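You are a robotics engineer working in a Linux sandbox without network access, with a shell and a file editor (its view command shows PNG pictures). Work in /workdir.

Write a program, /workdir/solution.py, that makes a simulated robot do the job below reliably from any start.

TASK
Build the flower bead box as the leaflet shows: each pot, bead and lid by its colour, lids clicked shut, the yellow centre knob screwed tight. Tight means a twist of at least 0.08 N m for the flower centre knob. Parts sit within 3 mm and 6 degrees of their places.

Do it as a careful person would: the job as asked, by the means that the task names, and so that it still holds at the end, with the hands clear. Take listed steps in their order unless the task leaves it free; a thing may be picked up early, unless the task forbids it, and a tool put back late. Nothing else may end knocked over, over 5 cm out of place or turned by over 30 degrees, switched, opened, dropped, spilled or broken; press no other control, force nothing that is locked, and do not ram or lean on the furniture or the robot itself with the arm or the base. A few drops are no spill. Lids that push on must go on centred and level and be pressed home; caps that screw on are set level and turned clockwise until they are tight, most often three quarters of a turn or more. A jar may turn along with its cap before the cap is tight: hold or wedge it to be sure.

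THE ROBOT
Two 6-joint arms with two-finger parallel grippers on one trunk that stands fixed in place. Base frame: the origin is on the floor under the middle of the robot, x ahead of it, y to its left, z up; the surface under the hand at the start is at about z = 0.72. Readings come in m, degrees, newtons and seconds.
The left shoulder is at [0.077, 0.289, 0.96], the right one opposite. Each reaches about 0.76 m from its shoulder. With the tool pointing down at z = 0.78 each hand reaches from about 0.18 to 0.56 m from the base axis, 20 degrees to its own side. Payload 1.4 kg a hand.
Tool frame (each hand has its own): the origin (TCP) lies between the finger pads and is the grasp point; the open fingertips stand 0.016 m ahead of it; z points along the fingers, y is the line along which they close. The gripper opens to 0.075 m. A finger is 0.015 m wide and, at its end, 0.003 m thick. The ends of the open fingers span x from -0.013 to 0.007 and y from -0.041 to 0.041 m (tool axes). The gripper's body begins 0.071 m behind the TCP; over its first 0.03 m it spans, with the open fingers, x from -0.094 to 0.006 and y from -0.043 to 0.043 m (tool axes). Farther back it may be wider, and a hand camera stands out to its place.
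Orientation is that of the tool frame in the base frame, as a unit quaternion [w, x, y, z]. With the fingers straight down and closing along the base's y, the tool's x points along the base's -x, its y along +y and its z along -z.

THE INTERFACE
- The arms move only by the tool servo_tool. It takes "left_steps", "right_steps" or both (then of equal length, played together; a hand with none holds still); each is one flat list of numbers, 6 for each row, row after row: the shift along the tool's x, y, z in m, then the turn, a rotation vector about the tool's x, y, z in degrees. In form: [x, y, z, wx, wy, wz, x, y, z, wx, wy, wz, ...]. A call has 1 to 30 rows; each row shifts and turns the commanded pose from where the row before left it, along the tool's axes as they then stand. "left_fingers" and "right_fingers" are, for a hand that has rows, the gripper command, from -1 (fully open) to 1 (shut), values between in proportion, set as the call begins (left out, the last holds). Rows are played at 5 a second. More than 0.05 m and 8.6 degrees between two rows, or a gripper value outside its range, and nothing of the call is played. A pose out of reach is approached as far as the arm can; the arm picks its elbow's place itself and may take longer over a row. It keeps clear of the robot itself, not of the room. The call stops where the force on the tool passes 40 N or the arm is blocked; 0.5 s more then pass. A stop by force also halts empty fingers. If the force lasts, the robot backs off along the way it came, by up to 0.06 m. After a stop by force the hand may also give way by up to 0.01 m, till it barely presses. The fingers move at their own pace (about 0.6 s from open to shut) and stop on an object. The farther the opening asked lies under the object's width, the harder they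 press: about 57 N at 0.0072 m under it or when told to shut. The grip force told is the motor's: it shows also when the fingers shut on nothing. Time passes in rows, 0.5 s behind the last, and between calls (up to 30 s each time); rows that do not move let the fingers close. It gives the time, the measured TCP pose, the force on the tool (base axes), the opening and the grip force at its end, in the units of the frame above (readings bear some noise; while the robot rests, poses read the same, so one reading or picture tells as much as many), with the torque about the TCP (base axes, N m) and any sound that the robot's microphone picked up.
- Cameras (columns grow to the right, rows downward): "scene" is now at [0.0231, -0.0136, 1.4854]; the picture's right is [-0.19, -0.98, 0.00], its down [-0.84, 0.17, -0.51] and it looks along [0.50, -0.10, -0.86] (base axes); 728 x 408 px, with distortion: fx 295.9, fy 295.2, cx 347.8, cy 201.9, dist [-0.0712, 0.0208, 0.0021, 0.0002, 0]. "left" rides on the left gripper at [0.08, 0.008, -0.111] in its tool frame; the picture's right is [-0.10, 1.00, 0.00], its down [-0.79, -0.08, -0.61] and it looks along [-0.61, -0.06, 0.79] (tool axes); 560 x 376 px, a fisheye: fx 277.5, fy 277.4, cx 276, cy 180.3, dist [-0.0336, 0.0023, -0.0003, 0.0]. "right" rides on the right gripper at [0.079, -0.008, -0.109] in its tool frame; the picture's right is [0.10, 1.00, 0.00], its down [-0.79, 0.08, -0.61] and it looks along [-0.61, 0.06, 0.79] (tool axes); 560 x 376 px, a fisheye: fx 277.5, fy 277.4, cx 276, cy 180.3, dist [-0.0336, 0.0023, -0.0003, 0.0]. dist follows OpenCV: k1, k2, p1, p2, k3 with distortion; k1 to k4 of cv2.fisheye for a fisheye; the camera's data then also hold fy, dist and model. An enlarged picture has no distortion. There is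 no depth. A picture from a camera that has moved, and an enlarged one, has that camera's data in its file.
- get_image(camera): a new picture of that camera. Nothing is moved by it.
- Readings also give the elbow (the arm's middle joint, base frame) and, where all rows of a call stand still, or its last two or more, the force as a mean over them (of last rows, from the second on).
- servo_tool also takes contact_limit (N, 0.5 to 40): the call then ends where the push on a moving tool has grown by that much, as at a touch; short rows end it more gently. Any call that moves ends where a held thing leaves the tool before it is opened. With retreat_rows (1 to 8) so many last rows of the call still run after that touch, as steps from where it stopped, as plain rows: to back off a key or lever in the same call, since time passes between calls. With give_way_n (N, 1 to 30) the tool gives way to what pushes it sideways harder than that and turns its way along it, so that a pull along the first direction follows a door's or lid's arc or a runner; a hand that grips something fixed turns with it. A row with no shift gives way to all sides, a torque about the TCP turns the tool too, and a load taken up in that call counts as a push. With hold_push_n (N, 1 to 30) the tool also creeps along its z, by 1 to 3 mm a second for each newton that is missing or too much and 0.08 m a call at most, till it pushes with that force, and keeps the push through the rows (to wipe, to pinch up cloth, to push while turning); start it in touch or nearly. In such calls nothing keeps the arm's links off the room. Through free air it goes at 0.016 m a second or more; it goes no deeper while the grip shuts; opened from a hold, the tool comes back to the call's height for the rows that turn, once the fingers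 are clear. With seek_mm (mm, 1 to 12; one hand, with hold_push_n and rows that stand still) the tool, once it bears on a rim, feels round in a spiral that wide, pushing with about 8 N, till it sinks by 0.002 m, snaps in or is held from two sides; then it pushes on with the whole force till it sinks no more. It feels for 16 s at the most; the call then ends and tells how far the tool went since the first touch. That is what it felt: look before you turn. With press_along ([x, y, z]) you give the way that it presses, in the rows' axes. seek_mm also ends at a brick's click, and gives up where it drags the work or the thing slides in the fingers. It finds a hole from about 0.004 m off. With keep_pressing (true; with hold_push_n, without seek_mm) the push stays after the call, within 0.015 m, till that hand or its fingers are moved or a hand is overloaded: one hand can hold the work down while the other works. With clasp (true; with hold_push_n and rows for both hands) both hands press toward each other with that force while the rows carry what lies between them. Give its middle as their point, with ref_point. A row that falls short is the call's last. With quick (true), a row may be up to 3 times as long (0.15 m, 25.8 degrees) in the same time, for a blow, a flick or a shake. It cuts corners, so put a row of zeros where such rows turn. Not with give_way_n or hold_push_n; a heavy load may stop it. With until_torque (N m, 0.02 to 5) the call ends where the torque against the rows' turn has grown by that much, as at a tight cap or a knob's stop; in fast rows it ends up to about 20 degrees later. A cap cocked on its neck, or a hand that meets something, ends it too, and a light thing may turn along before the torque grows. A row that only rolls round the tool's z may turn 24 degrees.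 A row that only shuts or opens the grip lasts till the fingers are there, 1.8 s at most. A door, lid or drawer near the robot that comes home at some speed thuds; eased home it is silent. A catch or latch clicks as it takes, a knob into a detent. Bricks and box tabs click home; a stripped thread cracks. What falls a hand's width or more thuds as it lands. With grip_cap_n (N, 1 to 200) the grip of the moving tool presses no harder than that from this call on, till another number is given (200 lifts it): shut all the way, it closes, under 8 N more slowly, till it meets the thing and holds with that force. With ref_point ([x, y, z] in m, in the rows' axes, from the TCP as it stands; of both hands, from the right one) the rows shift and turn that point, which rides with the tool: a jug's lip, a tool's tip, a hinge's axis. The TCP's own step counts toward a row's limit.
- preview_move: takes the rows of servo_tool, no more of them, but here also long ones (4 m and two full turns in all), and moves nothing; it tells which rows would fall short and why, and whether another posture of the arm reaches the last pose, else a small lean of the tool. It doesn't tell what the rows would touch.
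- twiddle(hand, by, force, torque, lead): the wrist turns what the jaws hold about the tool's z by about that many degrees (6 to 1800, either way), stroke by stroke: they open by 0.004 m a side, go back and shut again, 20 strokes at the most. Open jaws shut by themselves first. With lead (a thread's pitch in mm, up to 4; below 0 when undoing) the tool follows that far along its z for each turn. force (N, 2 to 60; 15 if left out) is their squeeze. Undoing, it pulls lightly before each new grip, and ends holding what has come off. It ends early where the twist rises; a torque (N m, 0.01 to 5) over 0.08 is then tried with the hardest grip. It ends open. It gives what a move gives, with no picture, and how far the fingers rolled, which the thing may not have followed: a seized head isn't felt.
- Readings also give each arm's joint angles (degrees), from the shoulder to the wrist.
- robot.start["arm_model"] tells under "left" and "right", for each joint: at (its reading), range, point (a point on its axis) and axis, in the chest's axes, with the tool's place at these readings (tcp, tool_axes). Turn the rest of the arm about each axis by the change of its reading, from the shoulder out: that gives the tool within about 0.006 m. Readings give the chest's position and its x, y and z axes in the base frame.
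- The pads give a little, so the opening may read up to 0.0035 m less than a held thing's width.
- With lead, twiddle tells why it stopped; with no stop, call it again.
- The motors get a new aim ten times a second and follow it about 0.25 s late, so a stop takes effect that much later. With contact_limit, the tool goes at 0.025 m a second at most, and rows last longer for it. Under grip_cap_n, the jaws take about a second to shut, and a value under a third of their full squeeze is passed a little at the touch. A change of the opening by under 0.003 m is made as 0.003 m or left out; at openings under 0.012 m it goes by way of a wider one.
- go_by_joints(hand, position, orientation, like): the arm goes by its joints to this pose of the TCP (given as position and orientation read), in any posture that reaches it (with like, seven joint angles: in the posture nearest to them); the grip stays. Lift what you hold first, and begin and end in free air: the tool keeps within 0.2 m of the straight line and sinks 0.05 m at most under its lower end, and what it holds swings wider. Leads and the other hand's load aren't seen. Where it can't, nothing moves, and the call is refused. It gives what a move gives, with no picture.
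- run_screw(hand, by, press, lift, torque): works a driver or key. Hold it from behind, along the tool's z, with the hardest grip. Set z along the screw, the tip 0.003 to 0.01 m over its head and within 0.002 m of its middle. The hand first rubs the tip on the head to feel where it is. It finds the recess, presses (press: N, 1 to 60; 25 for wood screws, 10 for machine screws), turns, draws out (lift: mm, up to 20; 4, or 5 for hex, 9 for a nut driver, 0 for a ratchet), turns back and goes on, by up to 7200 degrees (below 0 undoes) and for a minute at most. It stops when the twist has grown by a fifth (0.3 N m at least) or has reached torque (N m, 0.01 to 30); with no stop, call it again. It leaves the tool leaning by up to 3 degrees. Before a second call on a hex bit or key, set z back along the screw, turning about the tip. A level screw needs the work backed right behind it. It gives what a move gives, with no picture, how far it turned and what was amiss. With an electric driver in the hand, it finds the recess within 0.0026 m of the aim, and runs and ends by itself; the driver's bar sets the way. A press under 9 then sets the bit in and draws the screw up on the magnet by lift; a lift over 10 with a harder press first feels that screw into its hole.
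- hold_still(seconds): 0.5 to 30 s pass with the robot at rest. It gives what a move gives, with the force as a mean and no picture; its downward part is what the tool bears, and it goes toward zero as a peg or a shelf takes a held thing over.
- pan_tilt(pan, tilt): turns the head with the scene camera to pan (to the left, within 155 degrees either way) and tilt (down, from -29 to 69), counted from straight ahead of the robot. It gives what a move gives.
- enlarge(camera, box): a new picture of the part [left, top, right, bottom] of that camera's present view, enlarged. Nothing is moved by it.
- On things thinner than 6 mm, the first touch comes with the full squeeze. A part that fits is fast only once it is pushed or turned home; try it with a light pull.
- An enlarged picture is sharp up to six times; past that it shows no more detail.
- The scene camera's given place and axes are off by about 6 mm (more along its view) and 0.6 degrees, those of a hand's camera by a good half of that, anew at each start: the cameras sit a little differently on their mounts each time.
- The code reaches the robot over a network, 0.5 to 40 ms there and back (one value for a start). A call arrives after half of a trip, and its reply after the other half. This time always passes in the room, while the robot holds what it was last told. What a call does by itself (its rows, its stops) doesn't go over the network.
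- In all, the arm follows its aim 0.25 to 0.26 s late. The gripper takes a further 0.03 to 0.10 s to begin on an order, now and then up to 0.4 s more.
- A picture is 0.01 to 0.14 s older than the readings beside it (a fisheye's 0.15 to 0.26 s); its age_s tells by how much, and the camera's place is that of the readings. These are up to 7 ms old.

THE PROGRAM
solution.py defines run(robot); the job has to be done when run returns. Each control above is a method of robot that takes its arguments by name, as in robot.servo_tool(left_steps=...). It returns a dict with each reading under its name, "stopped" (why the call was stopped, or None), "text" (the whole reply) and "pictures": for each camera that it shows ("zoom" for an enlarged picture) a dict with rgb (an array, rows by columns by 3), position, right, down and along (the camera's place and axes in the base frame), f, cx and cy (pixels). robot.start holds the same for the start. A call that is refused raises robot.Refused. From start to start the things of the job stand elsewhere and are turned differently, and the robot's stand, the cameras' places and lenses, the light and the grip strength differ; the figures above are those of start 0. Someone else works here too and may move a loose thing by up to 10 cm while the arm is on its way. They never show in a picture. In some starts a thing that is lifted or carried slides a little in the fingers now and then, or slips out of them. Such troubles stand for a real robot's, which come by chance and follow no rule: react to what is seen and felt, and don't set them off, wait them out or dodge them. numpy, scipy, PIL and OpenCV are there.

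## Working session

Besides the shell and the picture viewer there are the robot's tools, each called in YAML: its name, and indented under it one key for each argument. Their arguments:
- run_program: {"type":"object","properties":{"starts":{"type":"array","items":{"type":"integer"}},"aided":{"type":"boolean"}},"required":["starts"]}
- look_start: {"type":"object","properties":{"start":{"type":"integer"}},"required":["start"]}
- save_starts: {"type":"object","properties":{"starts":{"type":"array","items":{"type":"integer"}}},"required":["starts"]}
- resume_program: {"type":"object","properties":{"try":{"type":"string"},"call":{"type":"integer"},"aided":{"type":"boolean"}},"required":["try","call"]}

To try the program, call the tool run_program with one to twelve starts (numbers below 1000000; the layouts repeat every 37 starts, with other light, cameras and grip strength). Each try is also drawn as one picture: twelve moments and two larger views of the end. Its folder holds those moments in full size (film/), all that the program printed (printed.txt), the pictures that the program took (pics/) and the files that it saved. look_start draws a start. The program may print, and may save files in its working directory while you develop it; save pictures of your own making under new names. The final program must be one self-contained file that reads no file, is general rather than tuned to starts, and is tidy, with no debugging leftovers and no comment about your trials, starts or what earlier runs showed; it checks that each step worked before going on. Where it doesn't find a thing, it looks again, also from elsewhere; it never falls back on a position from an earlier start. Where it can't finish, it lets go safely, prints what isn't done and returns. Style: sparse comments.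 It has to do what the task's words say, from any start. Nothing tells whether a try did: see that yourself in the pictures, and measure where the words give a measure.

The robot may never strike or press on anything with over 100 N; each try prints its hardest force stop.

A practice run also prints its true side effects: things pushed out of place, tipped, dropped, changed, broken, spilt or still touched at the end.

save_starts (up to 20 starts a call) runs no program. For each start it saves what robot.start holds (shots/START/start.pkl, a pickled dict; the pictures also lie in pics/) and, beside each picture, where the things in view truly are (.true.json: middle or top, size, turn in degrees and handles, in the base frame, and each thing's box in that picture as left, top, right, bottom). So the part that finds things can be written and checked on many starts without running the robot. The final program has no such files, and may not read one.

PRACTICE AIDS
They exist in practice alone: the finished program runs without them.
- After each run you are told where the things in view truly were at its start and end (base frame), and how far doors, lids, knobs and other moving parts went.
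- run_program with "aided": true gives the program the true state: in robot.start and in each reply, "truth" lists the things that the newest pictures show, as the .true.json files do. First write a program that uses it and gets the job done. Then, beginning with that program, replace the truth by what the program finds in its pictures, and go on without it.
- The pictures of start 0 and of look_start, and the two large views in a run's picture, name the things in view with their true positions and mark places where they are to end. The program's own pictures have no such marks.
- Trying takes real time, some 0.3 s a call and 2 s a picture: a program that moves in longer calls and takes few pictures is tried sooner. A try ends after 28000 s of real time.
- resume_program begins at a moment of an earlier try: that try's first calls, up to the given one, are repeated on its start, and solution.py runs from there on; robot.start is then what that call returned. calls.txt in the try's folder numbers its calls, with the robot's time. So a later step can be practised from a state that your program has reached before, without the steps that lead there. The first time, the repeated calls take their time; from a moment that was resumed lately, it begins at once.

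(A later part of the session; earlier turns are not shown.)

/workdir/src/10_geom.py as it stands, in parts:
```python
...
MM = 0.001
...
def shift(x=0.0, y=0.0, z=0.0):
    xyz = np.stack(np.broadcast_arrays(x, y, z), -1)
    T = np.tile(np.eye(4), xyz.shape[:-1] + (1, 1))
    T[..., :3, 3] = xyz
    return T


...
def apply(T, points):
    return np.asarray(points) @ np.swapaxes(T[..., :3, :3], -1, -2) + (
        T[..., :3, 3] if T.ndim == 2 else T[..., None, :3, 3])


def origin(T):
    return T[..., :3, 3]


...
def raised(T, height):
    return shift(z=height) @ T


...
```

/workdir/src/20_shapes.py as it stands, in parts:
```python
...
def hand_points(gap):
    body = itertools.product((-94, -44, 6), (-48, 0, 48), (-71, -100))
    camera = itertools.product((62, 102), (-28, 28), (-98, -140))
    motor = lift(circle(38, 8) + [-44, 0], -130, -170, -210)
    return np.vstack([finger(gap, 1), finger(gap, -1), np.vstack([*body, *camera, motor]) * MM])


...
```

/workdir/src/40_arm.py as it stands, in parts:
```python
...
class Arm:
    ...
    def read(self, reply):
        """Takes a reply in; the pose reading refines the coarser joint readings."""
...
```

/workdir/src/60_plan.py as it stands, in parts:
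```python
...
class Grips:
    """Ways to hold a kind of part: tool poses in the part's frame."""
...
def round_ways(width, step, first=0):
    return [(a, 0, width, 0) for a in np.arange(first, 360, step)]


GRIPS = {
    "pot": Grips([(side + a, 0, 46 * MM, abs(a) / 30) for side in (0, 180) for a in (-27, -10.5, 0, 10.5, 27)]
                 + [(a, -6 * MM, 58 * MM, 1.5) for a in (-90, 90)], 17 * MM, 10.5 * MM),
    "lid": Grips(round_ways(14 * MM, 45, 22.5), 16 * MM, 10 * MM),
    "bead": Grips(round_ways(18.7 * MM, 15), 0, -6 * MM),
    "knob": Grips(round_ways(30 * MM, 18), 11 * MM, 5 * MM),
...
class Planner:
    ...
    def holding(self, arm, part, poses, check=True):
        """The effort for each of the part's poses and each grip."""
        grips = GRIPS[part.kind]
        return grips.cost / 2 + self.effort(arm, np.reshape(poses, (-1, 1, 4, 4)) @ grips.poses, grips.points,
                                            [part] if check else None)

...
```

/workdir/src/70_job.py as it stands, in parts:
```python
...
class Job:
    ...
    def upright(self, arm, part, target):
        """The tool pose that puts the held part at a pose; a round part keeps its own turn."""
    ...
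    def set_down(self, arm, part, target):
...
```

```bash
cd /workdir; cat src/50_scene.py src/60_plan.py
```

```text
# ---------------------------------------------------------------- the table

REST = {"pot": 0.0, "lid": 0.0, "bead": 8 * MM, "knob": 0.0, "foot": 0.0}  # origin above the surface
RADIUS = {"pot": 35 * MM, "lid": 35 * MM, "bead": 10 * MM, "knob": 27 * MM, "foot": 92 * MM}
HOME = {"pot": shift(), "bead": shift(z=11 * MM), "lid": shift(z=19 * MM)}  # from the seat's floor
LEVEL = (0.02, 0.02, 0.002, 0.5, 0.5, 10)


class Part:
    def __init__(self, kind, colour):
        self.kind, self.colour, self.shape = kind, colour, SHAPES[kind]
        self.pose = None
        self.surveyed = None  # its place in the scene camera, until it is touched
        self.mark = 0  # changes whenever it may have moved
        self.fitted = None  # its pose on the foot

    def __str__(self):
        return "%s %s" % (self.colour, self.kind)

    def put(self, pose, surveyed=False):
        self.pose, self.mark = pose, next(Table.marks)
        self.surveyed = origin(pose)[:2] if surveyed else np.full(2, np.nan)


class Table:
    """Where the mat and the parts are."""
    marks = itertools.count(1)

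    def __init__(self, robot):
        self.robot = robot
        self.foot, self.knob = Part("foot", "pink"), Part("knob", "yellow")
        self.parts = {(k, c): Part(k, c) for k in ("pot", "bead", "lid") for c in COLOURS}
        self.parts.update({("knob", "yellow"): self.knob, ("foot", "pink"): self.foot})
        self.lens = None

    def off_mat(self, p):
        """Distance from the mat's edge, below zero on the mat."""
        p = np.asarray(p)
        return (np.abs((p[..., :2] - self.mat_centre) @ self.mat_axes) - self.mat_half).max(-1)

    def surface(self, p):
        return np.where(self.off_mat(p) < 0, MAT, TABLE)

    def where(self, part):
        return part.pose if part.fitted is None else self.foot.pose @ part.fitted

    def others(self, *excepted):
        return [(p, self.where(p)) for p in self.parts.values() if p not in excepted and self.where(p) is not None]

    def block(self, picture, *excepted):
        for part, T in self.others(*excepted):
            picture.blockers += [b @ inv(T) for b in part.shape.solids or part.shape.bodies]
        return picture

    def assembly(self):
        """The foot with what is fitted on it, as one shape."""
        shape = Shape([self.foot.shape.fixed])
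        shape.solids = list(self.foot.shape.solids)
        for part in self.parts.values():
            if part.fitted is not None and part.kind != "bead":
                shape.fixed = np.vstack([shape.fixed, moved(part.shape.fixed, part.fitted)])
                shape.solids += part.shape.solids_at(part.fitted)
        return shape

    def find_mat(self, picture):
        xs, ys = np.arange(0.2, 0.95, 0.002), np.arange(-0.8, 0.8, 0.002)
        grid = np.stack(np.broadcast_arrays(xs[:, None], ys, MAT), -1)
        uv = picture.project(grid)
        green = picture.sample(picture.mask("mat") * np.float32(1), uv)[..., 0] * picture.inside(uv) > 0.5
        green = cv2.morphologyEx(green.astype(np.uint8), cv2.MORPH_OPEN, np.ones((3, 21), np.uint8))
        outline = max(cv2.findContours(green, cv2.RETR_EXTERNAL, cv2.CHAIN_APPROX_NONE)[0], key=cv2.contourArea)
        corners = cv2.boxPoints(cv2.minAreaRect(outline))[:, ::-1] * 0.002 + [xs[0], ys[0]]
        sides = sorted([corners[1] - corners[0], corners[2] - corners[1]], key=np.linalg.norm)
        self.mat_centre, self.mat_axes = corners.mean(0), unit(np.array(sides)).T
        self.mat_half = np.linalg.norm(sides, axis=1) / 2 + MM
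        self.front, self.back = self.mat_centre[0] + np.array([-1, 1]) * self.mat_half[0]

    def zoom(self, points):
        uv = self.lens.project(points)
        box = [int(v) for v in (*np.maximum(uv.min(0), 0), *np.minimum(uv.max(0), self.lens.size - 1))]
        data = self.robot.enlarge(camera="scene", box=box)["pictures"]["zoom"]
        picture = Picture(data, self.lens.white)
        keep_picture(None, data, picture)  #D
        return picture

    def overview(self):
        """Enlarged scene pictures that cover the work area."""
        if self.lens is None:
            self.robot.pan_tilt(pan=0, tilt=60)
            self.lens = Picture(self.robot.get_image(camera="scene")["pictures"]["scene"])
            self.find_mat(self.lens)
        rows = ((0.19, self.front + 0.08), (self.front - 0.03, self.back - 0.03))
        return [self.zoom([(x, self.mat_centre[1] + y + dy, MAT) for x in xs for dy in (-0.22, 0.22)])
                for xs in rows for y in (-0.31, 0, 0.31)]

    def patches(self, picture, colour):
        return [(p, area) for p, area, cut in picture.blobs(colour, TABLE + 15 * MM)
                if not cut and area > 0.6e-4 and 0.12 < p[0] < self.back - 0.015
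                and abs(p[1] - self.mat_centre[1]) < 0.6]

    def find_foot(self, pictures):
        found = []
        for picture in pictures:
            dots = {c: [p for p, _ in self.patches(picture, c)] for c in COLOURS}
            pink = [(p, area) for p, area in self.patches(picture, "pink") if area > 30e-4]
            for middle, _ in pink:
                turns = [np.exp(1j * (np.arctan2(*(p - middle)[1::-1]) - i * 2 * np.pi / 5))
                         for i, c in enumerate(COLOURS) for p in dots[c] if 0.03 < apart(p, middle) < 0.085]
                if len(turns) >= 3 and abs(np.mean(turns)) > 0.7:
                    T = shift(*middle[:2], self.surface(middle)) @ turn("z", np.angle(np.mean(turns), deg=True))
                    found.append(picture.locate(self.assembly(), T, 0.025, 0, range(-12, 13, 3), slack=LEVEL))
                    show("foot", picture, *found[-1])  #D
        T, quality = max(found, key=lambda item: item[1], default=(None, 0))
        if quality > 0.4:
            self.foot.put(T, True)
        return quality > 0.4

    def find_loose(self, pictures):
        """The best sighting of each part that is not on the foot."""
        best = {}
        for picture, colour in itertools.product(pictures, COLOURS + ("yellow",)):
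            for p, area in self.patches(picture, colour):
                if apart(p, origin(self.foot.pose)) < 0.08:
                    continue
                kinds = ["knob"] if colour == "yellow" else ["bead"] if area < 7e-4 else ["pot", "lid"]
                sightings = []
                for kind in kinds:
                    part, floor = self.parts[kind, colour], self.surface(p)
                    middle = picture.ground(picture.project(p), floor + (12 if kind == "pot" else 8) * MM)
                    T = shift(*middle[:2], floor + REST[kind])
                    if kind == "bead":
                        sightings.append((min(area / 2.8e-4, 2.8e-4 / area), part, T))
                    elif area > 10e-4:
                        yaws = range(0, 36 if kind == "knob" else 360, 9)
                        T, quality = picture.locate(part.shape, T, 12 * MM, 0, yaws, slack=LEVEL)
                        sightings.append((quality, part, T))
                        show(str(part), picture, T, quality)  #D
                        if quality > 0.76:
                            break
                quality, part, T = max(sightings, key=lambda item: item[0], default=(0, None, None))
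                if quality > best.get(part, (0.45,))[0] and part.fitted is None:
                    best[part] = quality, T
        return {part: T for part, (_, T) in best.items()}
# ---------------------------------------------------------------- grips and routes

LEANS = (-28, -14, 0, 12, 24, 35)
CARRY = 0.787  # what is carried stays above this height


class Grips:
    """Ways to hold a kind of part: tool poses in the part's frame."""

    def __init__(self, ways, height, lowest, leans=LEANS):
        rows = [(*way, lean) for way in ways for lean in leans]
        self.yaw, x, self.width, self.cost, self.lean = np.array(rows).T
        poses = tool((x, 0, height), self.yaw, self.lean) @ shift(0.5 * MM)
        bottom = apply(poses, finger(0, 1))[..., 2].min(1)
        self.poses = poses @ shift(z=(bottom - lowest) / np.cos(np.radians(self.lean)))
        self.gap = np.minimum(self.width + 18 * MM, OPEN)
        self.points = np.array([hand_points(g) for g in self.gap])


def round_ways(width, step, first=0):
    return [(a, 0, width, 0) for a in np.arange(first, 360, step)]


GRIPS = {
    "pot": Grips([(side + a, 0, 46 * MM, abs(a) / 30) for side in (0, 180) for a in (-27, -10.5, 0, 10.5, 27)]
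                 + [(a, -6 * MM, 58 * MM, 1.5) for a in (-90, 90)], 17 * MM, 10.5 * MM),
    "lid": Grips(round_ways(14 * MM, 45, 22.5), 16 * MM, 10 * MM),
    "bead": Grips(round_ways(18.7 * MM, 15), 0, -6 * MM),
    "knob": Grips(round_ways(30 * MM, 18), 11 * MM, 5 * MM),
    "foot": Grips(round_ways(24 * MM, 15), 30 * MM, 22 * MM),
}


class Planner:
    def __init__(self, table, arms):
        self.table, self.arms = table, arms

    def effort(self, arm, poses, points, excepted=None):
        """How awkward each tool pose is; infinite where it is out of reach or hits something."""
        q = arm.joints(poses)
        above = arm.joints(raised(poses, np.maximum(0.825 - poses[..., 2, 3], 0.045)))
        room = np.minimum(arm.room(q), arm.room(above) + 3)
        cost = np.where(room > 5, (np.maximum(24 - room, 0) / 9) ** 2 + ((180 - tilt_of(poses)) / 20) ** 2, np.inf)
        ok = np.isfinite(cost)
        if not ok.any():
            return cost
        points = np.broadcast_to(points, cost.shape + points.shape[-2:])[ok]
        hand = apply(poses[ok], points)
        both = np.concatenate([hand, apply(arm.forward(q[ok]), points)], 1)
        clear = np.maximum(both[..., 0] - PLATE[0], both[..., 2] - PLATE[1]).min(1) + 2 * MM
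        clear = np.minimum(clear, self.table.back - 0.012 - hand[..., 0].max(1))
        if excepted is not None:
            floor = np.where(self.table.off_mat(hand) < 2 * MM, MAT, TABLE)
            spare = np.where(points[..., 2] > 0, 9 * MM, -5 * MM)
            clear = np.minimum(clear, np.where(hand[..., 2] - floor > 0, hand[..., 2] - floor + spare, -1).min(1))
            for part, T in self.table.others(*excepted):
                near = (apart(hand, origin(T)) < RADIUS[part.kind] + 0.015) & (hand[..., 2] < T[2, 3] + 0.065)
                distance = np.ones(near.shape)
                distance[near] = part.shape.distance(T, hand[near])
                clear = np.minimum(clear, distance.min(1))
        cost[ok] += np.where(clear > 2 * MM, (np.maximum(10 * MM - clear, 0) / (4 * MM)) ** 2, np.inf)
        return cost

    def holding(self, arm, part, poses, check=True):
        """The effort for each of the part's poses and each grip."""
        grips = GRIPS[part.kind]
        return grips.cost / 2 + self.effort(arm, np.reshape(poses, (-1, 1, 4, 4)) @ grips.poses, grips.points,
                                            [part] if check else None)

    def free_spots(self, part, avoid=None):
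        """Level places with room round them, for each arm the handiest first."""
        table = self.table
        grid = np.stack(np.meshgrid(np.arange(0.25, 0.52, 0.015), np.arange(-0.45, 0.451, 0.015)), -1).reshape(-1, 2)
        room = np.full(len(grid), 0.06)
        for other, T in table.others(part) + ([(table.foot, avoid)] if avoid is not None else []):
            room = np.minimum(room, apart(grid, origin(T)) - RADIUS[other.kind] - RADIUS[part.kind])
        ok = (np.abs(table.off_mat(grid)) > RADIUS[part.kind] + 0.018) & (room > 0.025)
        ok &= np.abs(grid[:, 1] - table.mat_centre[1]) < 0.5
        spots = []
        for arm in self.arms:
            cost = np.where(ok, np.abs(apart(grid, arm.base) - 0.35) + 0.25 * apart(grid, origin(part.pose))
                            + 2 * (0.06 - room) + np.maximum(0.28 - grid[:, 0], 0), np.inf)
            for _ in range(3):
                if np.isfinite(cost.min()):
                    p = grid[cost.argmin()]
                    spots.append(shift(*p, table.surface(p) + REST[part.kind]))
                    cost[apart(grid, p) < 0.06] = np.inf
        return spots

    def route(self, part, goals, fine=True, avoid=None):
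        """The next leg: (arm, grip, pose to bring the part to, whether that is a goal)."""
        grips = GRIPS[part.kind]
        strict = np.zeros(len(grips.lean))
        if fine:
            strict = np.where(grips.lean == 0, 0, np.inf) if part.kind == "knob" else (grips.lean > 12) * 3.0
        take = [self.holding(arm, part, level(part.pose))[0] for arm in self.arms]
        give = [self.holding(arm, part, goals) + strict for arm in self.arms]
        best = np.inf, None
        for arm, a, b in zip(self.arms, take, give):
            goal, grip = np.unravel_index((a + b).argmin(), b.shape)
            best = min(best, ((a + b).min(), (arm, grip, goals[goal], True)), key=lambda item: item[0])
        if best[0] > 4:
            yaws = turn("z", np.arange(0, 360, 15 if part.kind in ("pot", "lid") else 60))
            for spot in self.free_spots(part, avoid):
                stage = [self.holding(arm, part, spot @ yaws, False) for arm in self.arms]
                onward = np.min([(s + g.min(0)).min(1) for s, g in zip(stage, give)], 0)
                for arm, a, s in zip(self.arms, take, stage):
                    total = 3 + a + s + onward[:, None]
                    i, grip = np.unravel_index(total.argmin(), total.shape)
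                    best = min(best, (total.min(), (arm, grip, spot @ yaws[i], False)), key=lambda item: item[0])
        if not np.isfinite(best[0]):
            raise Trouble("no way to bring the %s" % part)
        log("route", part, best[0], best[1][0].hand, "grip", grips.yaw[best[1][1]], grips.lean[best[1][1]], origin(best[1][2]), yaw_of(best[1][2]), best[1][3])  #D
        return best[1]

    def views(self, arm, point, ways):
        """Tool poses from which the hand camera sees a point; for each roll the nearest lean that works."""
        ahead = np.degrees(np.arctan2(*(point - arm.base)[1::-1]))
        sight = origin(arm.lens_mount) + np.array([-0.42, 0, 0.91]) * 0.26
        found = []
        for roll, wish in ways:
            leans = np.array(sorted(range(-25, 41, 5), key=lambda lean: abs(lean - wish)))
            poses = tool(point, ahead + roll, leans) @ shift(*-sight)
            poses = raised(poses, np.maximum(0.835 - poses[:, 2, 3], 0))
            good = np.isfinite(self.effort(arm, poses, hand_points(OPEN))) & (arm.room(arm.joints(poses)) > 10)
            found += list(poses[good][:1])
        return found
```

```bash
cd /workdir; cat src/70_job.py; cat dbg.py build.py drv1.py t8.py lib.py mont.py
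```

```text
# ---------------------------------------------------------------- the job

SQUEEZE = {"pot": 25, "lid": 35, "bead": 20, "knob": 30, "foot": 45}
SPREAD = {"foot": 1.0, "pot": 2.0, "lid": 3.0, "knob": 3.0}  # how roughly a sighting calibrates


class Job:
    def __init__(self, robot):
        self.robot = robot
        self.arms = [Arm(robot, "left"), Arm(robot, "right")]
        self.table = Table(robot)
        self.plan = Planner(self.table, self.arms)
        self.foot = self.table.foot
        self.site = None

    # ---- looking

    def park(self, arm):
        spot = tool((0.26, 0.49 * arm.side, 0.97), 43 * arm.side)
        if np.linalg.norm(origin(arm.pose) - origin(spot)) > 0.04:
            arm.travel(spot, 0.86)

    def use(self, arm):
        for other in self.arms:
            if other is not arm:
                self.park(other)

    def survey(self):
        for arm in self.arms:
            self.park(arm)
        pictures = self.table.overview()
        if not self.table.find_foot(pictures):
            raise Trouble("the foot is not in view")
        found = self.table.find_loose(pictures)
        for part in self.table.parts.values():
            if part in found:
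                part.put(found[part], True)
            elif part is not self.foot and part.fitted is None:
                part.pose = None

    def scan(self, arm, x, y):
        """Looks for missing parts with a hand camera, as where the plate hides the table."""
        self.use(arm)
        arm.travel(tool((x, y, 0.905), 0, -25), 0.86, gap=OPEN)
        self.pause(arm)
        picture = arm.look()
        arm.white = picture.white = picture.grey()
        for part, T in self.table.find_loose([picture]).items():
            if part.pose is None:
                part.put(T)

    def pause(self, arm):
        arm.play([arm.q])

    def calibrate(self, arm, ways):
        self.use(arm)
        seen = 0
        for view in self.plan.views(arm, origin(self.foot.pose), ways):
            arm.travel(view, 0.835, gap=OPEN)
            self.pause(arm)
            rough = len(arm.sightings) < 3
            picture = self.table.block(arm.look(origin(self.foot.pose), 0.115), self.foot)
            T, quality = picture.locate(self.foot.shape, self.foot.pose, 0.035 if rough else 0.015,
                                        0.09 if rough else 0.04, (-5, 0, 5) if rough else (-2, 2), 3.5 * rough)
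            show("calibration", picture, T, quality)  #D
            if quality > 0.62:
                self.foot.pose = self.learn(arm, self.foot, T)
                seen += 1
        if seen < 2:
            raise Trouble("the %s hand does not see the foot" % arm.hand)

    def learn(self, arm, part, T):
        height = float(self.table.surface(origin(T)))
        if part.kind in SPREAD and (len(arm.sightings) < 3 or abs(T[2, 3] - height) < 6 * MM and tilt_of(T) < 5):
            return arm.learn(T, height, part.mark, part.surveyed, SPREAD[part.kind])
        return T

    def sight(self, arm, part, near=False):
        """Measures a loose part with the hand camera."""
        reach = 5 * MM if near else 18 * MM
        picture = self.table.block(arm.look(origin(part.pose), RADIUS[part.kind] + reach), part)
        if part.kind == "bead":
            T, quality = self.find_bead(picture, part, reach)
        else:
            yaws = range(0, 36, 6) if part.kind == "knob" and not near else (-4, 0, 4)
            T, quality = picture.locate(part.shape, part.pose, reach, 0.015 if near else 0.04, yaws)
        show(str(part), picture, T, quality)  #D
        if quality < 0.6:
            raise Trouble("the %s is not where it was" % part)
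        if apart(origin(T), origin(part.pose)) > 12 * MM:
            part.put(T)
        part.pose = T if near else self.learn(arm, part, T)

    def find_bead(self, picture, part, reach):
        best = picture.locate(part.shape, part.pose, reach, 0.04, slack=(0.02, 0.02, 0.02, 20, 20, 20))
        if best[1] < 0.8:
            poses = [np.eye(4)] + [turn("z", a) @ turn("y", b) for b in (30, 60, 90) for a in range(0, 360, 20)]
            found = picture.locate(part.shape, part.pose, reach, 0.04, slack=(0.02, 0.02, 0.02, 20, 20, 20), poses=poses)
            best = max(best, found, key=lambda item: item[1])
        return best

    def check_grip(self, arm, part, picture=None):
        """Measures how the part sits in the fingers."""
        if arm.gap < 8 * MM:
            raise Trouble("the %s has left the fingers" % part)
        guess = arm.pose @ arm.held
        picture = picture or arm.look(origin(guess), RADIUS[part.kind] + 6 * MM)
        T, quality = picture.locate(part.shape, guess, 3 * MM, 0.01)
        if quality < 0.75:
            found = picture.locate(part.shape, guess, 10 * MM, 0.04, (-8, 0, 8), 8, (0.02, 0.02, 0.02, 20, 20, 20))
            T, quality = max((T, quality), found, key=lambda item: item[1])
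        show("held %s" % part, picture, T, quality)  #D
        if quality < 0.55:
            raise Trouble("the %s is not seen in the fingers" % part)
        log("  in hand moved", origin(inv(guess) @ T) * 1e3, rotvec(inv(guess) @ T).round(1), "gap", arm.gap * 1e3)  #D
        arm.held = inv(arm.pose) @ T

    def gauge(self, arm, part=None, near=None):
        """Measures the foot, and the part held over it, in one picture."""
        near = origin(arm.pose) if near is None else near
        picture = arm.look(0.6 * near + 0.4 * origin(self.foot.pose), 68 * MM)
        if part is not None:
            self.check_grip(arm, part, picture)
            picture.blockers += [b @ inv(arm.pose @ arm.held) for b in part.shape.bodies]
        shape = self.table.assembly()
        T, quality = picture.locate(shape, self.foot.pose, 8 * MM, 0.015, (-2, 0, 2))
        if quality < 0.6:
            T, quality = picture.locate(shape, self.foot.pose, 25 * MM, 0.03, range(-9, 10, 3))
        show("foot", picture, T, quality)  #D
        if quality < 0.55:
            raise Trouble("the foot is not where it was")
        self.foot.pose = T
        return picture

    # ---- handling

    def floor(self, arm, part=None):
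        if part is None:
            return CARRY + 0.025
        return CARRY + arm.pose[2, 3] - apply(arm.pose @ arm.held, part.shape.corners)[:, 2].min()

    def pick(self, arm, part, grip):
        grips = GRIPS[part.kind]
        self.use(arm)
        planned = level(part.pose) @ grips.poses[grip]
        arm.travel(raised(planned, 0.05), self.floor(arm), gap=grips.gap[grip])
        self.pause(arm)
        heading = yaw_of(part.pose)
        for height in (0.05, 5 * MM):
            self.sight(arm, part, height < 0.05)
            frame = level(part.pose)
            if part.kind in ("bead", "knob"):
                frame = shift(*origin(frame)) @ turn("z", heading)
            goal = frame @ grips.poses[grip]
            if height == 0.05:
                arm.move(raised(goal, 0.028))
                arm.settle(raised(goal, 0.028), within=3 * MM, tilt=2, tries=3)
                arm.move(raised(goal, 5 * MM), 0.01)
                arm.settle(raised(goal, 4 * MM), within=2.5 * MM, tilt=2, tries=3)
        arm.settle(goal, within=1.2 * MM, tilt=1.5, tries=6)
        arm.held = inv(arm.pose) @ part.pose
        arm.held[1, 3] = (inv(grips.poses[grip]))[1, 3]
        arm.shut(SQUEEZE[part.kind])
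        part.put(part.pose)
        if abs(arm.gap - grips.width[grip]) > 5 * MM:
            raise Trouble("the fingers did not close on the %s" % part)
        arm.move(raised(arm.pose, 0.022), 0.008)
        self.check_grip(arm, part)

    def release(self, arm, part):
        part.put(arm.pose @ arm.held)
        arm.play([arm.aim], min(arm.gap + 12 * MM, OPEN))
        arm.held = None
        arm.move(raised(arm.pose, 0.04), 0.01)

    def upright(self, arm, part, target):
        """The tool pose that puts the held part at a pose; a round part keeps its own turn."""
        if part.kind in ("bead", "knob"):
            now = arm.pose @ arm.held
            axis = now[:3, 2] * np.sign(now[2, 2])
            held = inv(arm.pose) @ placed(spin(np.degrees(np.cross(UP, axis))), origin(now))
            return target @ turn("z", yaw_of(arm.pose) - self.grip_yaw) @ inv(held)
        return target @ inv(arm.held)

    def set_down(self, arm, part, target):
        goal = target @ inv(arm.held)
        arm.travel(raised(goal, 0.025), self.floor(arm, part), 0.022)
        self.check_grip(arm, part)
        goal = target @ inv(arm.held)
        arm.move(raised(goal, 6 * MM), 0.008)
        arm.settle(raised(goal, 3 * MM), origin(arm.held), 3 * MM, 1.0, 1 * MM, 5)
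        arm.move(raised(arm.pose, goal[2, 3] - arm.pose[2, 3] - 1.5 * MM), 0.003)
        log("  down", (origin(arm.pose @ arm.held) - origin(target)) * 1e3)  #D
        self.release(arm, part)

    def line_up(self, arm, part, home, entry):
        """Brings the held part to hang just over its place on the foot."""
        def goal(height):
            return raised(self.foot.pose @ home, height) @ inv(arm.held)

        arm.travel(goal(entry + 0.022), self.floor(arm, part), 0.022)
        self.pause(arm)
        self.gauge(arm, part)
        point = apply(arm.held, [0, 0, -REST[part.kind]])
        arm.move(goal(entry + 8 * MM), 0.008)
        for _ in range(6):
            arm.settle(goal(entry + 2.5 * MM), point, 0.4 * MM, 1.2, 0.8 * MM, 12)
            self.gauge(arm, part)
            point = apply(arm.held, [0, 0, -REST[part.kind]])
            miss = apply(goal(entry + 2.5 * MM), point) - apply(arm.pose, point)
            log("  miss", miss * 1e3, rotvec(goal(0) @ inv(arm.pose)).round(1))  #D
            if np.hypot(*miss[:2]) < 0.6 * MM and abs(miss[2]) < 1.5 * MM:
                return goal(0), point
        raise Trouble("the %s does not line up" % part)

    def sink(self, arm, goal, point, start, end):
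        """Goes down in short steps, keeping in line; gives the height reached."""
        friction = arm.stick.copy()
        for height in np.linspace(start, end, int((start - end) / (2.5 * MM)) + 2)[1:]:
            arm.settle(raised(goal, height), point, 0.6 * MM, 2.0, 1.0 * MM, 3)
        arm.stick = friction
        miss = apply(arm.pose, point) - apply(goal, point)
        log("  sunk", miss * 1e3)  #D
        return miss[2]

    def bring(self, part, goals, fine):
        """Takes a part, by way of a free spot if need be; gives the arm that holds it and its goal."""
        for _ in range(4):
            arm, grip, target, final = self.plan.route(part, goals(), fine, self.site)
            heading = yaw_of(part.pose)
            self.pick(arm, part, grip)
            if part.kind in ("bead", "knob"):
                now = arm.pose @ arm.held
                axis = now[:3, 2] * np.sign(now[2, 2])
                arm.held = inv(arm.pose) @ shift(*origin(now)) @ spin(np.degrees(np.cross(UP, axis))) @ turn("z", heading)
            if final:
                return arm, target
            self.set_down(arm, part, target)
        raise Trouble("the %s does not come within reach" % part)

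    # ---- the steps

    def prepare(self):
        self.survey()
        for arm in self.arms:
            self.scan(arm, 0.29, 0.13 * arm.side)
            if not arm.find_fingertips():
                raise Trouble("the fingertips are not seen")
            self.calibrate(arm, ((0, 10), (45, 15), (90, 0), (0, 30), (-45, 5), (-85, 10)))

    def place_foot(self):
        table = self.table
        x = min(0.33, table.front - 0.094)
        loose = [p for p, _ in table.others(self.foot)]

        def blockers(y):
            return [p for p in loose if apart(origin(p.pose), (x, y)) < 0.112 + RADIUS[p.kind]]

        y = min(np.arange(-0.03, 0.031, 0.01), key=lambda y: len(blockers(y)) + 20 * abs(y))
        self.site = shift(x, y, TABLE)
        for part in blockers(y):
            spots = np.array(self.plan.free_spots(part, self.site))
            arm, target = self.bring(part, lambda: (spots[:, None] @ turn("z", np.arange(0, 360, 60))).reshape(-1, 4, 4), False)
            self.set_down(arm, part, target)
        yaw = 36 + 72 * np.floor(yaw_of(self.foot.pose) / 72) + np.array([0, -72])
        arm, target = self.bring(self.foot, lambda: self.site @ turn("z", yaw), False)
        self.set_down(arm, self.foot, target)
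        self.site = None
        self.survey()
        for arm in self.arms[::-1]:
            self.calibrate(arm, ((80, 0), (0, -10), (-80, 0)))

    def fit_pot(self, part):
        home = SEATS[part.colour]
        arm, _ = self.bring(part, lambda: (self.foot.pose @ home)[None], True)
        goal, point = self.line_up(arm, part, home, 6.5 * MM)
        self.sink(arm, goal, point, 9 * MM, 0.5 * MM)
        self.release(arm, part)
        self.inspect(arm, part, home)

    def inspect(self, arm, part, home):
        self.pause(arm)
        part.fitted = home
        picture = self.gauge(arm, near=origin(self.foot.pose @ home))
        T, quality = picture.locate(part.shape, self.foot.pose @ home, 5 * MM, 0.03)
        show("fitted %s" % part, picture, T, quality)  #D
        off = inv(self.foot.pose @ home) @ T
        log("FITTED", part, (origin(off) * 1e3).round(2), rotvec(off).round(1))  #D

    def fit_bead(self, part):
        home = SEATS[part.colour] @ HOME["bead"]
        arm, target = self.bring(part, lambda: self.foot.pose @ home @ turn("z", np.arange(0, 360, 15)), True)
        home = inv(self.foot.pose) @ target
        goal, point = self.line_up(arm, part, home, 20 * MM)
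        self.sink(arm, goal, point, 22.5 * MM, 12 * MM)
        self.release(arm, part)
        self.inspect(arm, part, home)


def run(robot):
    job = Job(robot)
    job.prepare()
import pickle, time
np.set_printoptions(precision=4, suppress=True, linewidth=200)
KEEP = []
CLOCK = [0.0]
def log(*a):
    print('%.0f' % CLOCK[0], *[round(float(x), 3) if isinstance(x, (float, np.floating)) else x for x in a])
def keep_picture(arm, data, picture):
    KEEP.append(1); picture.n = len(KEEP)
    d = {k: v for k, v in data.items() if k != 'rgb'}; d['png'] = cv2.imencode('.png', data['rgb'])[1]
    d.update(pose=picture.pose, white=picture.white, blockers=picture.blockers)
    if arm: d.update(tool=arm.pose, gap=arm.gap, q=arm.q, hand=arm.hand, truth=arm.reply.get('truth'))
    pickle.dump(d, open('p%03d.pkl' % picture.n, 'wb'))
def note_reply(arm):
    CLOCK[0] = arm.reply['time_s']
    extra = [l for l in arm.reply['text'].split('\n') if not l.startswith(('left', 'right', 'time_s', 'chest', 'head', 'truth'))]
    if extra: log('   REPLY', ' | '.join(extra)[:300])
def show(tag, picture, T, quality):
    log('  see', tag, 'p%d' % picture.n, 'q', quality, (origin(T) * 1e3).round(1), 'yaw', round(float(yaw_of(T)), 1), 'tilt', round(float(tilt_of(T)), 1))
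    pickle.dump((tag, picture.n, T, quality), open('fits.pkl', 'ab'))
import traceback, os
class Counted:
    def __init__(s, robot): s.r = robot; s.n = 0; s.start = robot.start; s.Refused = robot.Refused
    def __getattr__(s, name):
        f = getattr(s.r, name)
        def g(**k):
            s.n += 1
            return f(**k)
        return g
def checkpoint(job, tag):
    skip = ('robot', 'parts', 'foot', 'knob', 'shape', 'lens', 'arms', 'table', 'plan')
    own = lambda o: {k: v for k, v in vars(o).items() if k not in skip}
    pickle.dump(dict(job=own(job), arms=[own(a) for a in job.arms], table=own(job.table), parts={k: own(p) for k, p in job.table.parts.items()},
                     lens=vars(job.table.lens), start=job.robot.start, n=job.robot.n, mark=next(Table.marks)), open('ck_%s.pkl' % tag, 'wb'))
    log('CHECKPOINT', tag, 'call', job.robot.n)
def restore(robot, path):
    d = pickle.load(open(path, 'rb')); robot.start = d['start']; robot.n = d['n']; job = Job(robot); vars(job).update(d['job']); vars(job.table).update(d['table'])
    job.table.lens = Picture.__new__(Picture); vars(job.table.lens).update(d['lens']); Table.marks = itertools.count(d['mark'])
    for a, v in zip(job.arms, d['arms']): vars(a).update(v)
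    for k, v in d['parts'].items(): vars(job.table.parts[k]).update(v)
    return job
import glob,sys
src='\n\n'.join(open(f).read() for f in sorted(glob.glob('/workdir/src/*.py')))
if len(sys.argv)>1 and sys.argv[1]=='final':
    src=''.join(l for l in src.splitlines(True) if not l.rstrip().endswith('#D'))
else:
    src+='\n\n'+open('/workdir/dbg.py').read()+(open(sys.argv[1]).read() if len(sys.argv)>1 else '')
open('/workdir/solution.py','w').write(src); compile(src,'s','exec'); print(len(src.splitlines()),'lines')
def run(robot):
    robot=Counted(robot); job=Job(robot)
    try:
        job.prepare(); checkpoint(job,'prep')
        job.place_foot(); checkpoint(job,'foot')
        for c in COLOURS: job.fit_pot(job.table.parts['pot',c]); checkpoint(job,'pot'+c)
        for c in COLOURS: job.fit_bead(job.table.parts['bead',c]); checkpoint(job,'bead'+c)
    except Exception: print(traceback.format_exc()[-700:])
    print('\n'*1500)
from lib import *
import lib
lib.show=lambda *a:0
class Rb: pass
for s in (6,9):
    rb=Rb(); rb.start=pickle.load(open(f'shots/{s}/start.pkl','rb')); job=Job(rb); t=job.table
    D=pickle.load(open(f'runs/012_start{s}/out.pkl','rb')); t.lens=Picture(D['full']); t.find_mat(t.lens)
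    pics=[Picture(D[i],t.lens.white) for i in range(3)]; t.find_foot(pics)
    for p,T in t.find_loose(pics).items(): p.put(T)
    for a in job.arms: print(len(job.plan.views(a,origin(t.foot.pose),((0, 10), (45, 15), (90, 0), (0, 30), (-45, 5), (-85, 10)))))
    site=shift(min(0.33,t.front-0.094),0,TABLE); t0=time.time()
    T=job.plan.route(t.foot,site@turn('z',np.array([36,-36])),False)[2]; t.foot.pose=T
    for k in ('pot','bead','lid'):
        for c in COLOURS:
            p=t.parts[k,c]
            if p.pose is None: continue
            home=SEATS[c]@HOME[k]; G=T@home@turn('z',np.arange(0,360,15) if k=='bead' else np.zeros(1))
            for i in range(3):
                r=job.plan.route(p,G); p.pose=r[2]
                if r[3]: break
            p.fitted=home
    print(time.time()-t0)
import glob,pickle,sys,time,os
from PIL import Image
import numpy as np
np.set_printoptions(precision=4,suppress=True,linewidth=200)
for _f in sorted(glob.glob('/workdir/src/*.py')): exec(compile(open(_f).read(),_f,'exec'))
def log(*a): print(*a)
def draw(C,shape,T,s=2,im=None,col=(255,255,0)):
    if im is None: im=cv2.resize(C.rgb,None,fx=s,fy=s,interpolation=cv2.INTER_CUBIC)
    for u in C.project(apply(T,C.edges(shape,T)[:,:3])): cv2.circle(im,(int((u[0]+0.5)*s*4-2),int((u[1]+0.5)*s*4-2)),4,col,-1,cv2.LINE_AA,2)
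    return im
def save(ims,cols=None,out='/workdir/m.png',w=None):
    if w: ims=[cv2.resize(i,(w,int(w*i.shape[0]/i.shape[1])),interpolation=cv2.INTER_AREA) for i in ims]
    cols=cols or len(ims); h=max(i.shape[0] for i in ims); w=max(i.shape[1] for i in ims)
    W=np.zeros((h*((len(ims)+cols-1)//cols),w*cols,3),np.uint8)
    for k,i in enumerate(ims): W[k//cols*h:k//cols*h+i.shape[0],k%cols*w:k%cols*w+i.shape[1]]=i
    Image.fromarray(W).save(out)
def shapefit(make,x0,free,pics,Ts,slack=(0.02,0.02,0.02,10,10,10),rounds=6,reach=1.5e-3):
    """alternates pose fits and a joint linearised step on shape parameters (edge counts may vary)"""
    x=np.array(x0,float); Ts=list(Ts); T0=list(Ts)
    for it in range(rounds):
        sh=make(x); H=np.eye(len(free))*0.3; g=np.zeros(len(free)); qs=[]; rs=[]
        for i,C in enumerate(pics):
            Ts[i],q=C.fit(sh,Ts[i],reach if it<rounds-2 else reach/4,slack,T0[i]); qs.append(q)
            E,uv,n,w=C.last; T=Ts[i]; P=apply(T,E[:,:3]); now=C.project(P); r=((uv-now)*n).sum(1); rs.append(np.sqrt((w*r*r).sum()/w.sum()))
            G=np.stack([((C.project(P+1e-5*d)-now)*n).sum(1)*1e5 for d in np.eye(3)],1); J=np.c_[G,np.cross(P-origin(T),G)]
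            eye=apply(inv(T),C.eye); A=sh.edges(eye); idx=[np.argmin(np.abs(A-e).sum(1)) for e in E]; S=[]
            for k in free:
                y=x.copy(); y[k]+=1e-4; B=make(y).edges(eye); S.append((((B-A)[idx,:3]@T[:3,:3].T)*G).sum(1)/1e-4 if len(A)==len(B) else 0*r)
            S=np.array(S).T; JJ=(J.T*w)@J+np.diag(1/np.r_[slack[:3],np.radians(slack[3:])]**2); JS=(J.T*w)@S
            H+=(S.T*w)@S-JS.T@np.linalg.solve(JJ,JS); g+=S.T@(w*r)-JS.T@np.linalg.solve(JJ,J.T@(w*r))*0
        x[free]+=np.linalg.solve(H,g)
    print('x',x.round(2),'sd',np.sqrt(np.diag(np.linalg.inv(H))).round(2),'q',np.round(qs,2),'rms',np.round(rs,2))
    return x,Ts
import sys
from PIL import Image
def mont(files,cols,out='/workdir/m.png',size=None):
    ims=[Image.open(f).convert('RGB') for f in files]
    if size: ims=[i.resize((size,int(size*i.height/i.width)),Image.LANCZOS) for i in ims]
    w=max(i.width for i in ims); h=max(i.height for i in ims)
    W=Image.new('RGB',(w*cols,h*((len(ims)+cols-1)//cols)))
    for k,i in enumerate(ims): W.paste(i,((k%cols)*w,(k//cols)*h))
    W.save(out)
if __name__=='__main__':
    a=sys.argv[1].split(':')
    mont(sys.argv[2:],int(a[0]),size=int(a[1]) if len(a)>1 else None)
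```

View /workdir/start0/pics/000_scene.png

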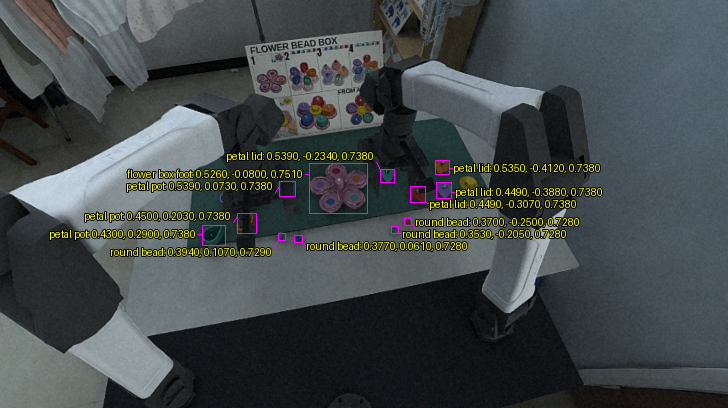

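```bash
cd /workdir; cat > t9.py <<'EOF'
from lib import *
g=GRIPS['bead']
for i in range(6):
    print(g.yaw[i],g.lean[i],origin(g.poses[i])*1e3, g.gap[i])
    P=apply(shift(z=11*MM)@g.poses[i],g.points[i]); print((P[:8]*1e3).round(1)); 
    for gap in (0.019,0.025,0.030):
      for z in (11,15,19,23):
        P=apply(shift(z=z*MM)@g.poses[i],hand_points(gap))
        # distance to wall ring
        r=np.hypot(P[:,0],P[:,1]); m=P[:,2]<0.025
        print('  ',gap,z,(r[m].max()*1e3).round(1) if m.any() else None, end='')
      print()
EOF
python3 t9.py; ls dev pics | head -50
```

```text
0.0 -28.0 [ 4.7535  0.     10.005 ] 0.0367
[[-8.9 18.4 10.2]
 [-8.9 21.4 10.2]
 [-4.1 18.4  7.6]
 [-4.1 21.4  7.6]
 [ 0.8 18.4  5. ]
 [ 0.8 21.4  5. ]
 [-7.5 18.4 12.8]
 [-7.5 22.  12.8]]
   0.019 11 53.8   0.019 15 40.9   0.019 19 40.9   0.019 23 31.1
   0.025 11 55.4   0.025 15 42.6   0.025 19 42.6   0.025 23 32.9
   0.03 11 56.7   0.03 15 44.1   0.03 19 44.1   0.03 23 34.6
0.0 -14.0 [ 2.1007  0.     10.4924] 0.0367
[[-8.6 18.4  7.7]
 [-8.6 21.4  7.7]
 [-3.2 18.4  6.3]
 [-3.2 21.4  6.3]
 [ 2.1 18.4  5. ]
 [ 2.1 21.4  5. ]
 [-7.8 18.4 10.6]
 [-7.8 22.  10.6]]
   0.019 11 38.9   0.019 15 30.2   0.019 19 24.0   0.019 23 19.3
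   0.025 11 40.6   0.025 15 32.1   0.025 19 26.1   0.025 23 21.6
   0.03 11 42.2   0.03 15 33.7   0.03 19 27.9   0.03 23 23.6
0.0 0.0 [-0.5  0.  10. ] 0.0367
[[-7.5 18.4  5. ]
 [-7.5 21.4  5. ]
 [-2.  18.4  5. ]
 [-2.  21.4  5. ]
 [ 3.5 18.4  5. ]
 [ 3.5 21.4  5. ]
 [-7.5 18.4  8. ]
 [-7.5 22.   8. ]]
   0.019 11 28.3   0.019 15 23.2   0.019 19 19.3   0.019 23 19.3
   0.025 11 30.3   0.025 15 25.3   0.025 19 21.6   0.025 23 21.6
   0.03 11 32.0   0.03 15 27.2   0.03 19 23.6   0.03 23 23.6
0.0 12.0 [-2.8718  0.     11.1057] 0.0367
[[-6.4 18.4  5. ]
 [-6.4 21.4  5. ]
 [-1.  18.4  6.1]
 [-1.  21.4  6.1]
 [ 4.4 18.4  7.3]
 [ 4.4 21.4  7.3]
 [-7.  18.4  7.9]
 [-7.  22.   7.9]]
   0.019 11 21.8   0.019 15 18.8   0.019 19 18.8   0.019 23 16.0
   0.025 11 24.1   0.025 15 21.1   0.025 19 21.1   0.025 23 18.6
   0.03 11 26.1   0.03 15 23.2   0.03 19 23.2   0.03 23 20.9
0.0 24.0 [-5.6514  0.     11.4639] 0.0367
[[-5.5 18.4  5. ]
 [-5.5 21.4  5. ]
 [-0.5 18.4  7.2]
 [-0.5 21.4  7.2]
 [ 4.5 18.4  9.5]
 [ 4.5 21.4  9.5]
 [-6.8 18.4  7.7]
 [-6.8 22.   7.7]]
   0.019 11 20.6   0.019 15 18.2   0.019 19 18.2   0.019 23 16.2
   0.025 11 23.0   0.025 15 20.7   0.025 19 20.7   0.025 23 18.9
   0.03 11 25.1   0.03 15 22.9   0.03 19 22.9   0.03 23 21.1
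0.0 35.0 [-8.3977  0.     11.1215] 0.0367
[[-5.  18.4  5. ]
 [-5.  21.4  5. ]
 [-0.4 18.4  8.2]
 [-0.4 21.4  8.2]
 [ 4.1 18.4 11.3]
 [ 4.1 21.4 11.3]
 [-6.7 18.4  7.5]
 [-6.7 22.   7.5]]
   0.019 11 22.2   0.019 15 22.2   0.019 19 19.0   0.019 23 16.5
   0.025 11 24.5   0.025 15 24.5   0.025 19 21.5   0.025 23 19.1
   0.03 11 26.5   0.03 15 26.5   0.03 19 23.6   0.03 23 21.4
dev:
base0.py
base1.py
cam1.py
fit1.py

pics:
```

```bash
cd /workdir; python3 - <<'EOF'
import re
p='src/60_plan.py'; s=open(p).read()
s=s.replace('''        give = [self.holding(arm, part, goals) + strict for arm in self.arms]
''','''        entry = raised(goals, 22 * MM * (fine and part.kind == "bead"))
        give = [self.holding(arm, part, entry) + strict for arm in self.arms]
''')
s=s.replace('''Grips(round_ways(18.7 * MM, 15), 0, -6 * MM)''','''Grips(round_ways(18.7 * MM, 15), 0, -4.5 * MM)''')
open(p,'w').write(s)
p='src/70_job.py'; s=open(p).read()
a=s.index('    def upright('); b=s.index('    def set_down(')
s=s[:a]+s[b:]
open(p,'w').write(s)
EOF
python3 t8.py 2>&1 | tail -60; python3 build.py drv1.py
```

```text
4
4
route pink foot 2.88 right grip 0.0 24.0 [0.33 0.   0.72] 36.0 True
route red pot 7.770625000000025 left grip 0.0 24.0 [0.4   0.285 0.72 ] 0.0 False
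route red pot 1.8906250000000258 left grip 0.0 0.0 [0.3777 0.0347 0.731 ] 36.0 True
route purple pot 4.260626992963303 left grip 207.0 -14.0 [0.3118 0.0561 0.731 ] 108.0 True
route blue pot 11.015625000000025 left grip 0.0 35.0 [ 0.34  -0.195  0.72 ] -105.0 False
route blue pot 1.8906250000000258 right grip 180.0 0.0 [0.271 0.    0.731] 180.0 True
route teal pot 3.311141422539138 left grip -27.0 0.0 [ 0.3118 -0.0561  0.731 ] -108.00000000000001 True
route orange pot 2.309006244229915 left grip 0.0 0.0 [ 0.3777 -0.0347  0.731 ] -36.000000000000014 True
route red bead 1.8906250000000213 left grip 240.0 0.0 [0.3777 0.0347 0.742 ] 36.0 True
route purple bead 1.8906250000000213 left grip 240.0 0.0 [0.3118 0.0561 0.742 ] 108.0 True
route blue bead 2.0445389425300835 left grip 60.0 0.0 [0.271 0.    0.742] 180.0 True
route teal bead 1.8906250000000213 right grip 0.0 0.0 [ 0.3118 -0.0561  0.742 ] -48.00000000000002 True
route orange bead 1.8906250000000213 right grip 90.0 0.0 [ 0.3777 -0.0347  0.742 ] -36.000000000000014 True
route red lid 1.5624999999999845 right grip 67.5 0.0 [0.3777 0.0347 0.75  ] 36.0 True
route purple lid 1.5624999999999845 right grip 292.5 0.0 [0.3118 0.0561 0.75  ] 108.0 True
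route blue lid 7.442499999999983 right grip 22.5 24.0 [ 0.4   -0.375  0.72 ] 0.0 False
route blue lid 1.5624999999999845 right grip 247.5 0.0 [0.271 0.    0.75 ] 180.0 True
route teal lid 7.442499999999983 right grip 292.5 24.0 [ 0.4  -0.21  0.72] 0.0 False
route teal lid 1.5624999999999845 right grip 67.5 0.0 [ 0.3118 -0.0561  0.75  ] -108.00000000000001 True
route orange lid 3.163335778279386 right grip 67.5 0.0 [ 0.3777 -0.0347  0.75  ] -36.000000000000014 True
3.984929323196411
4
6
route pink foot 0.0 right grip 15.0 0.0 [0.2577 0.     0.72  ] 36.0 True
route red pot 2.6106249999999456 left grip 0.0 12.0 [0.3054 0.0347 0.731 ] 36.0 True
route purple pot 3.7706250000000257 left grip 207.0 -14.0 [0.2394 0.0561 0.731 ] 108.0 True
Traceback (most recent call last):
  File "/workdir/t8.py", line 19, in <module>
    r=job.plan.route(p,G); p.pose=r[2]
  File "/workdir/src/60_plan.py", line 113, in route
    raise Trouble("no way to bring the %s" % part)
lib.Trouble: no way to bring the blue pot
1346 lines
```

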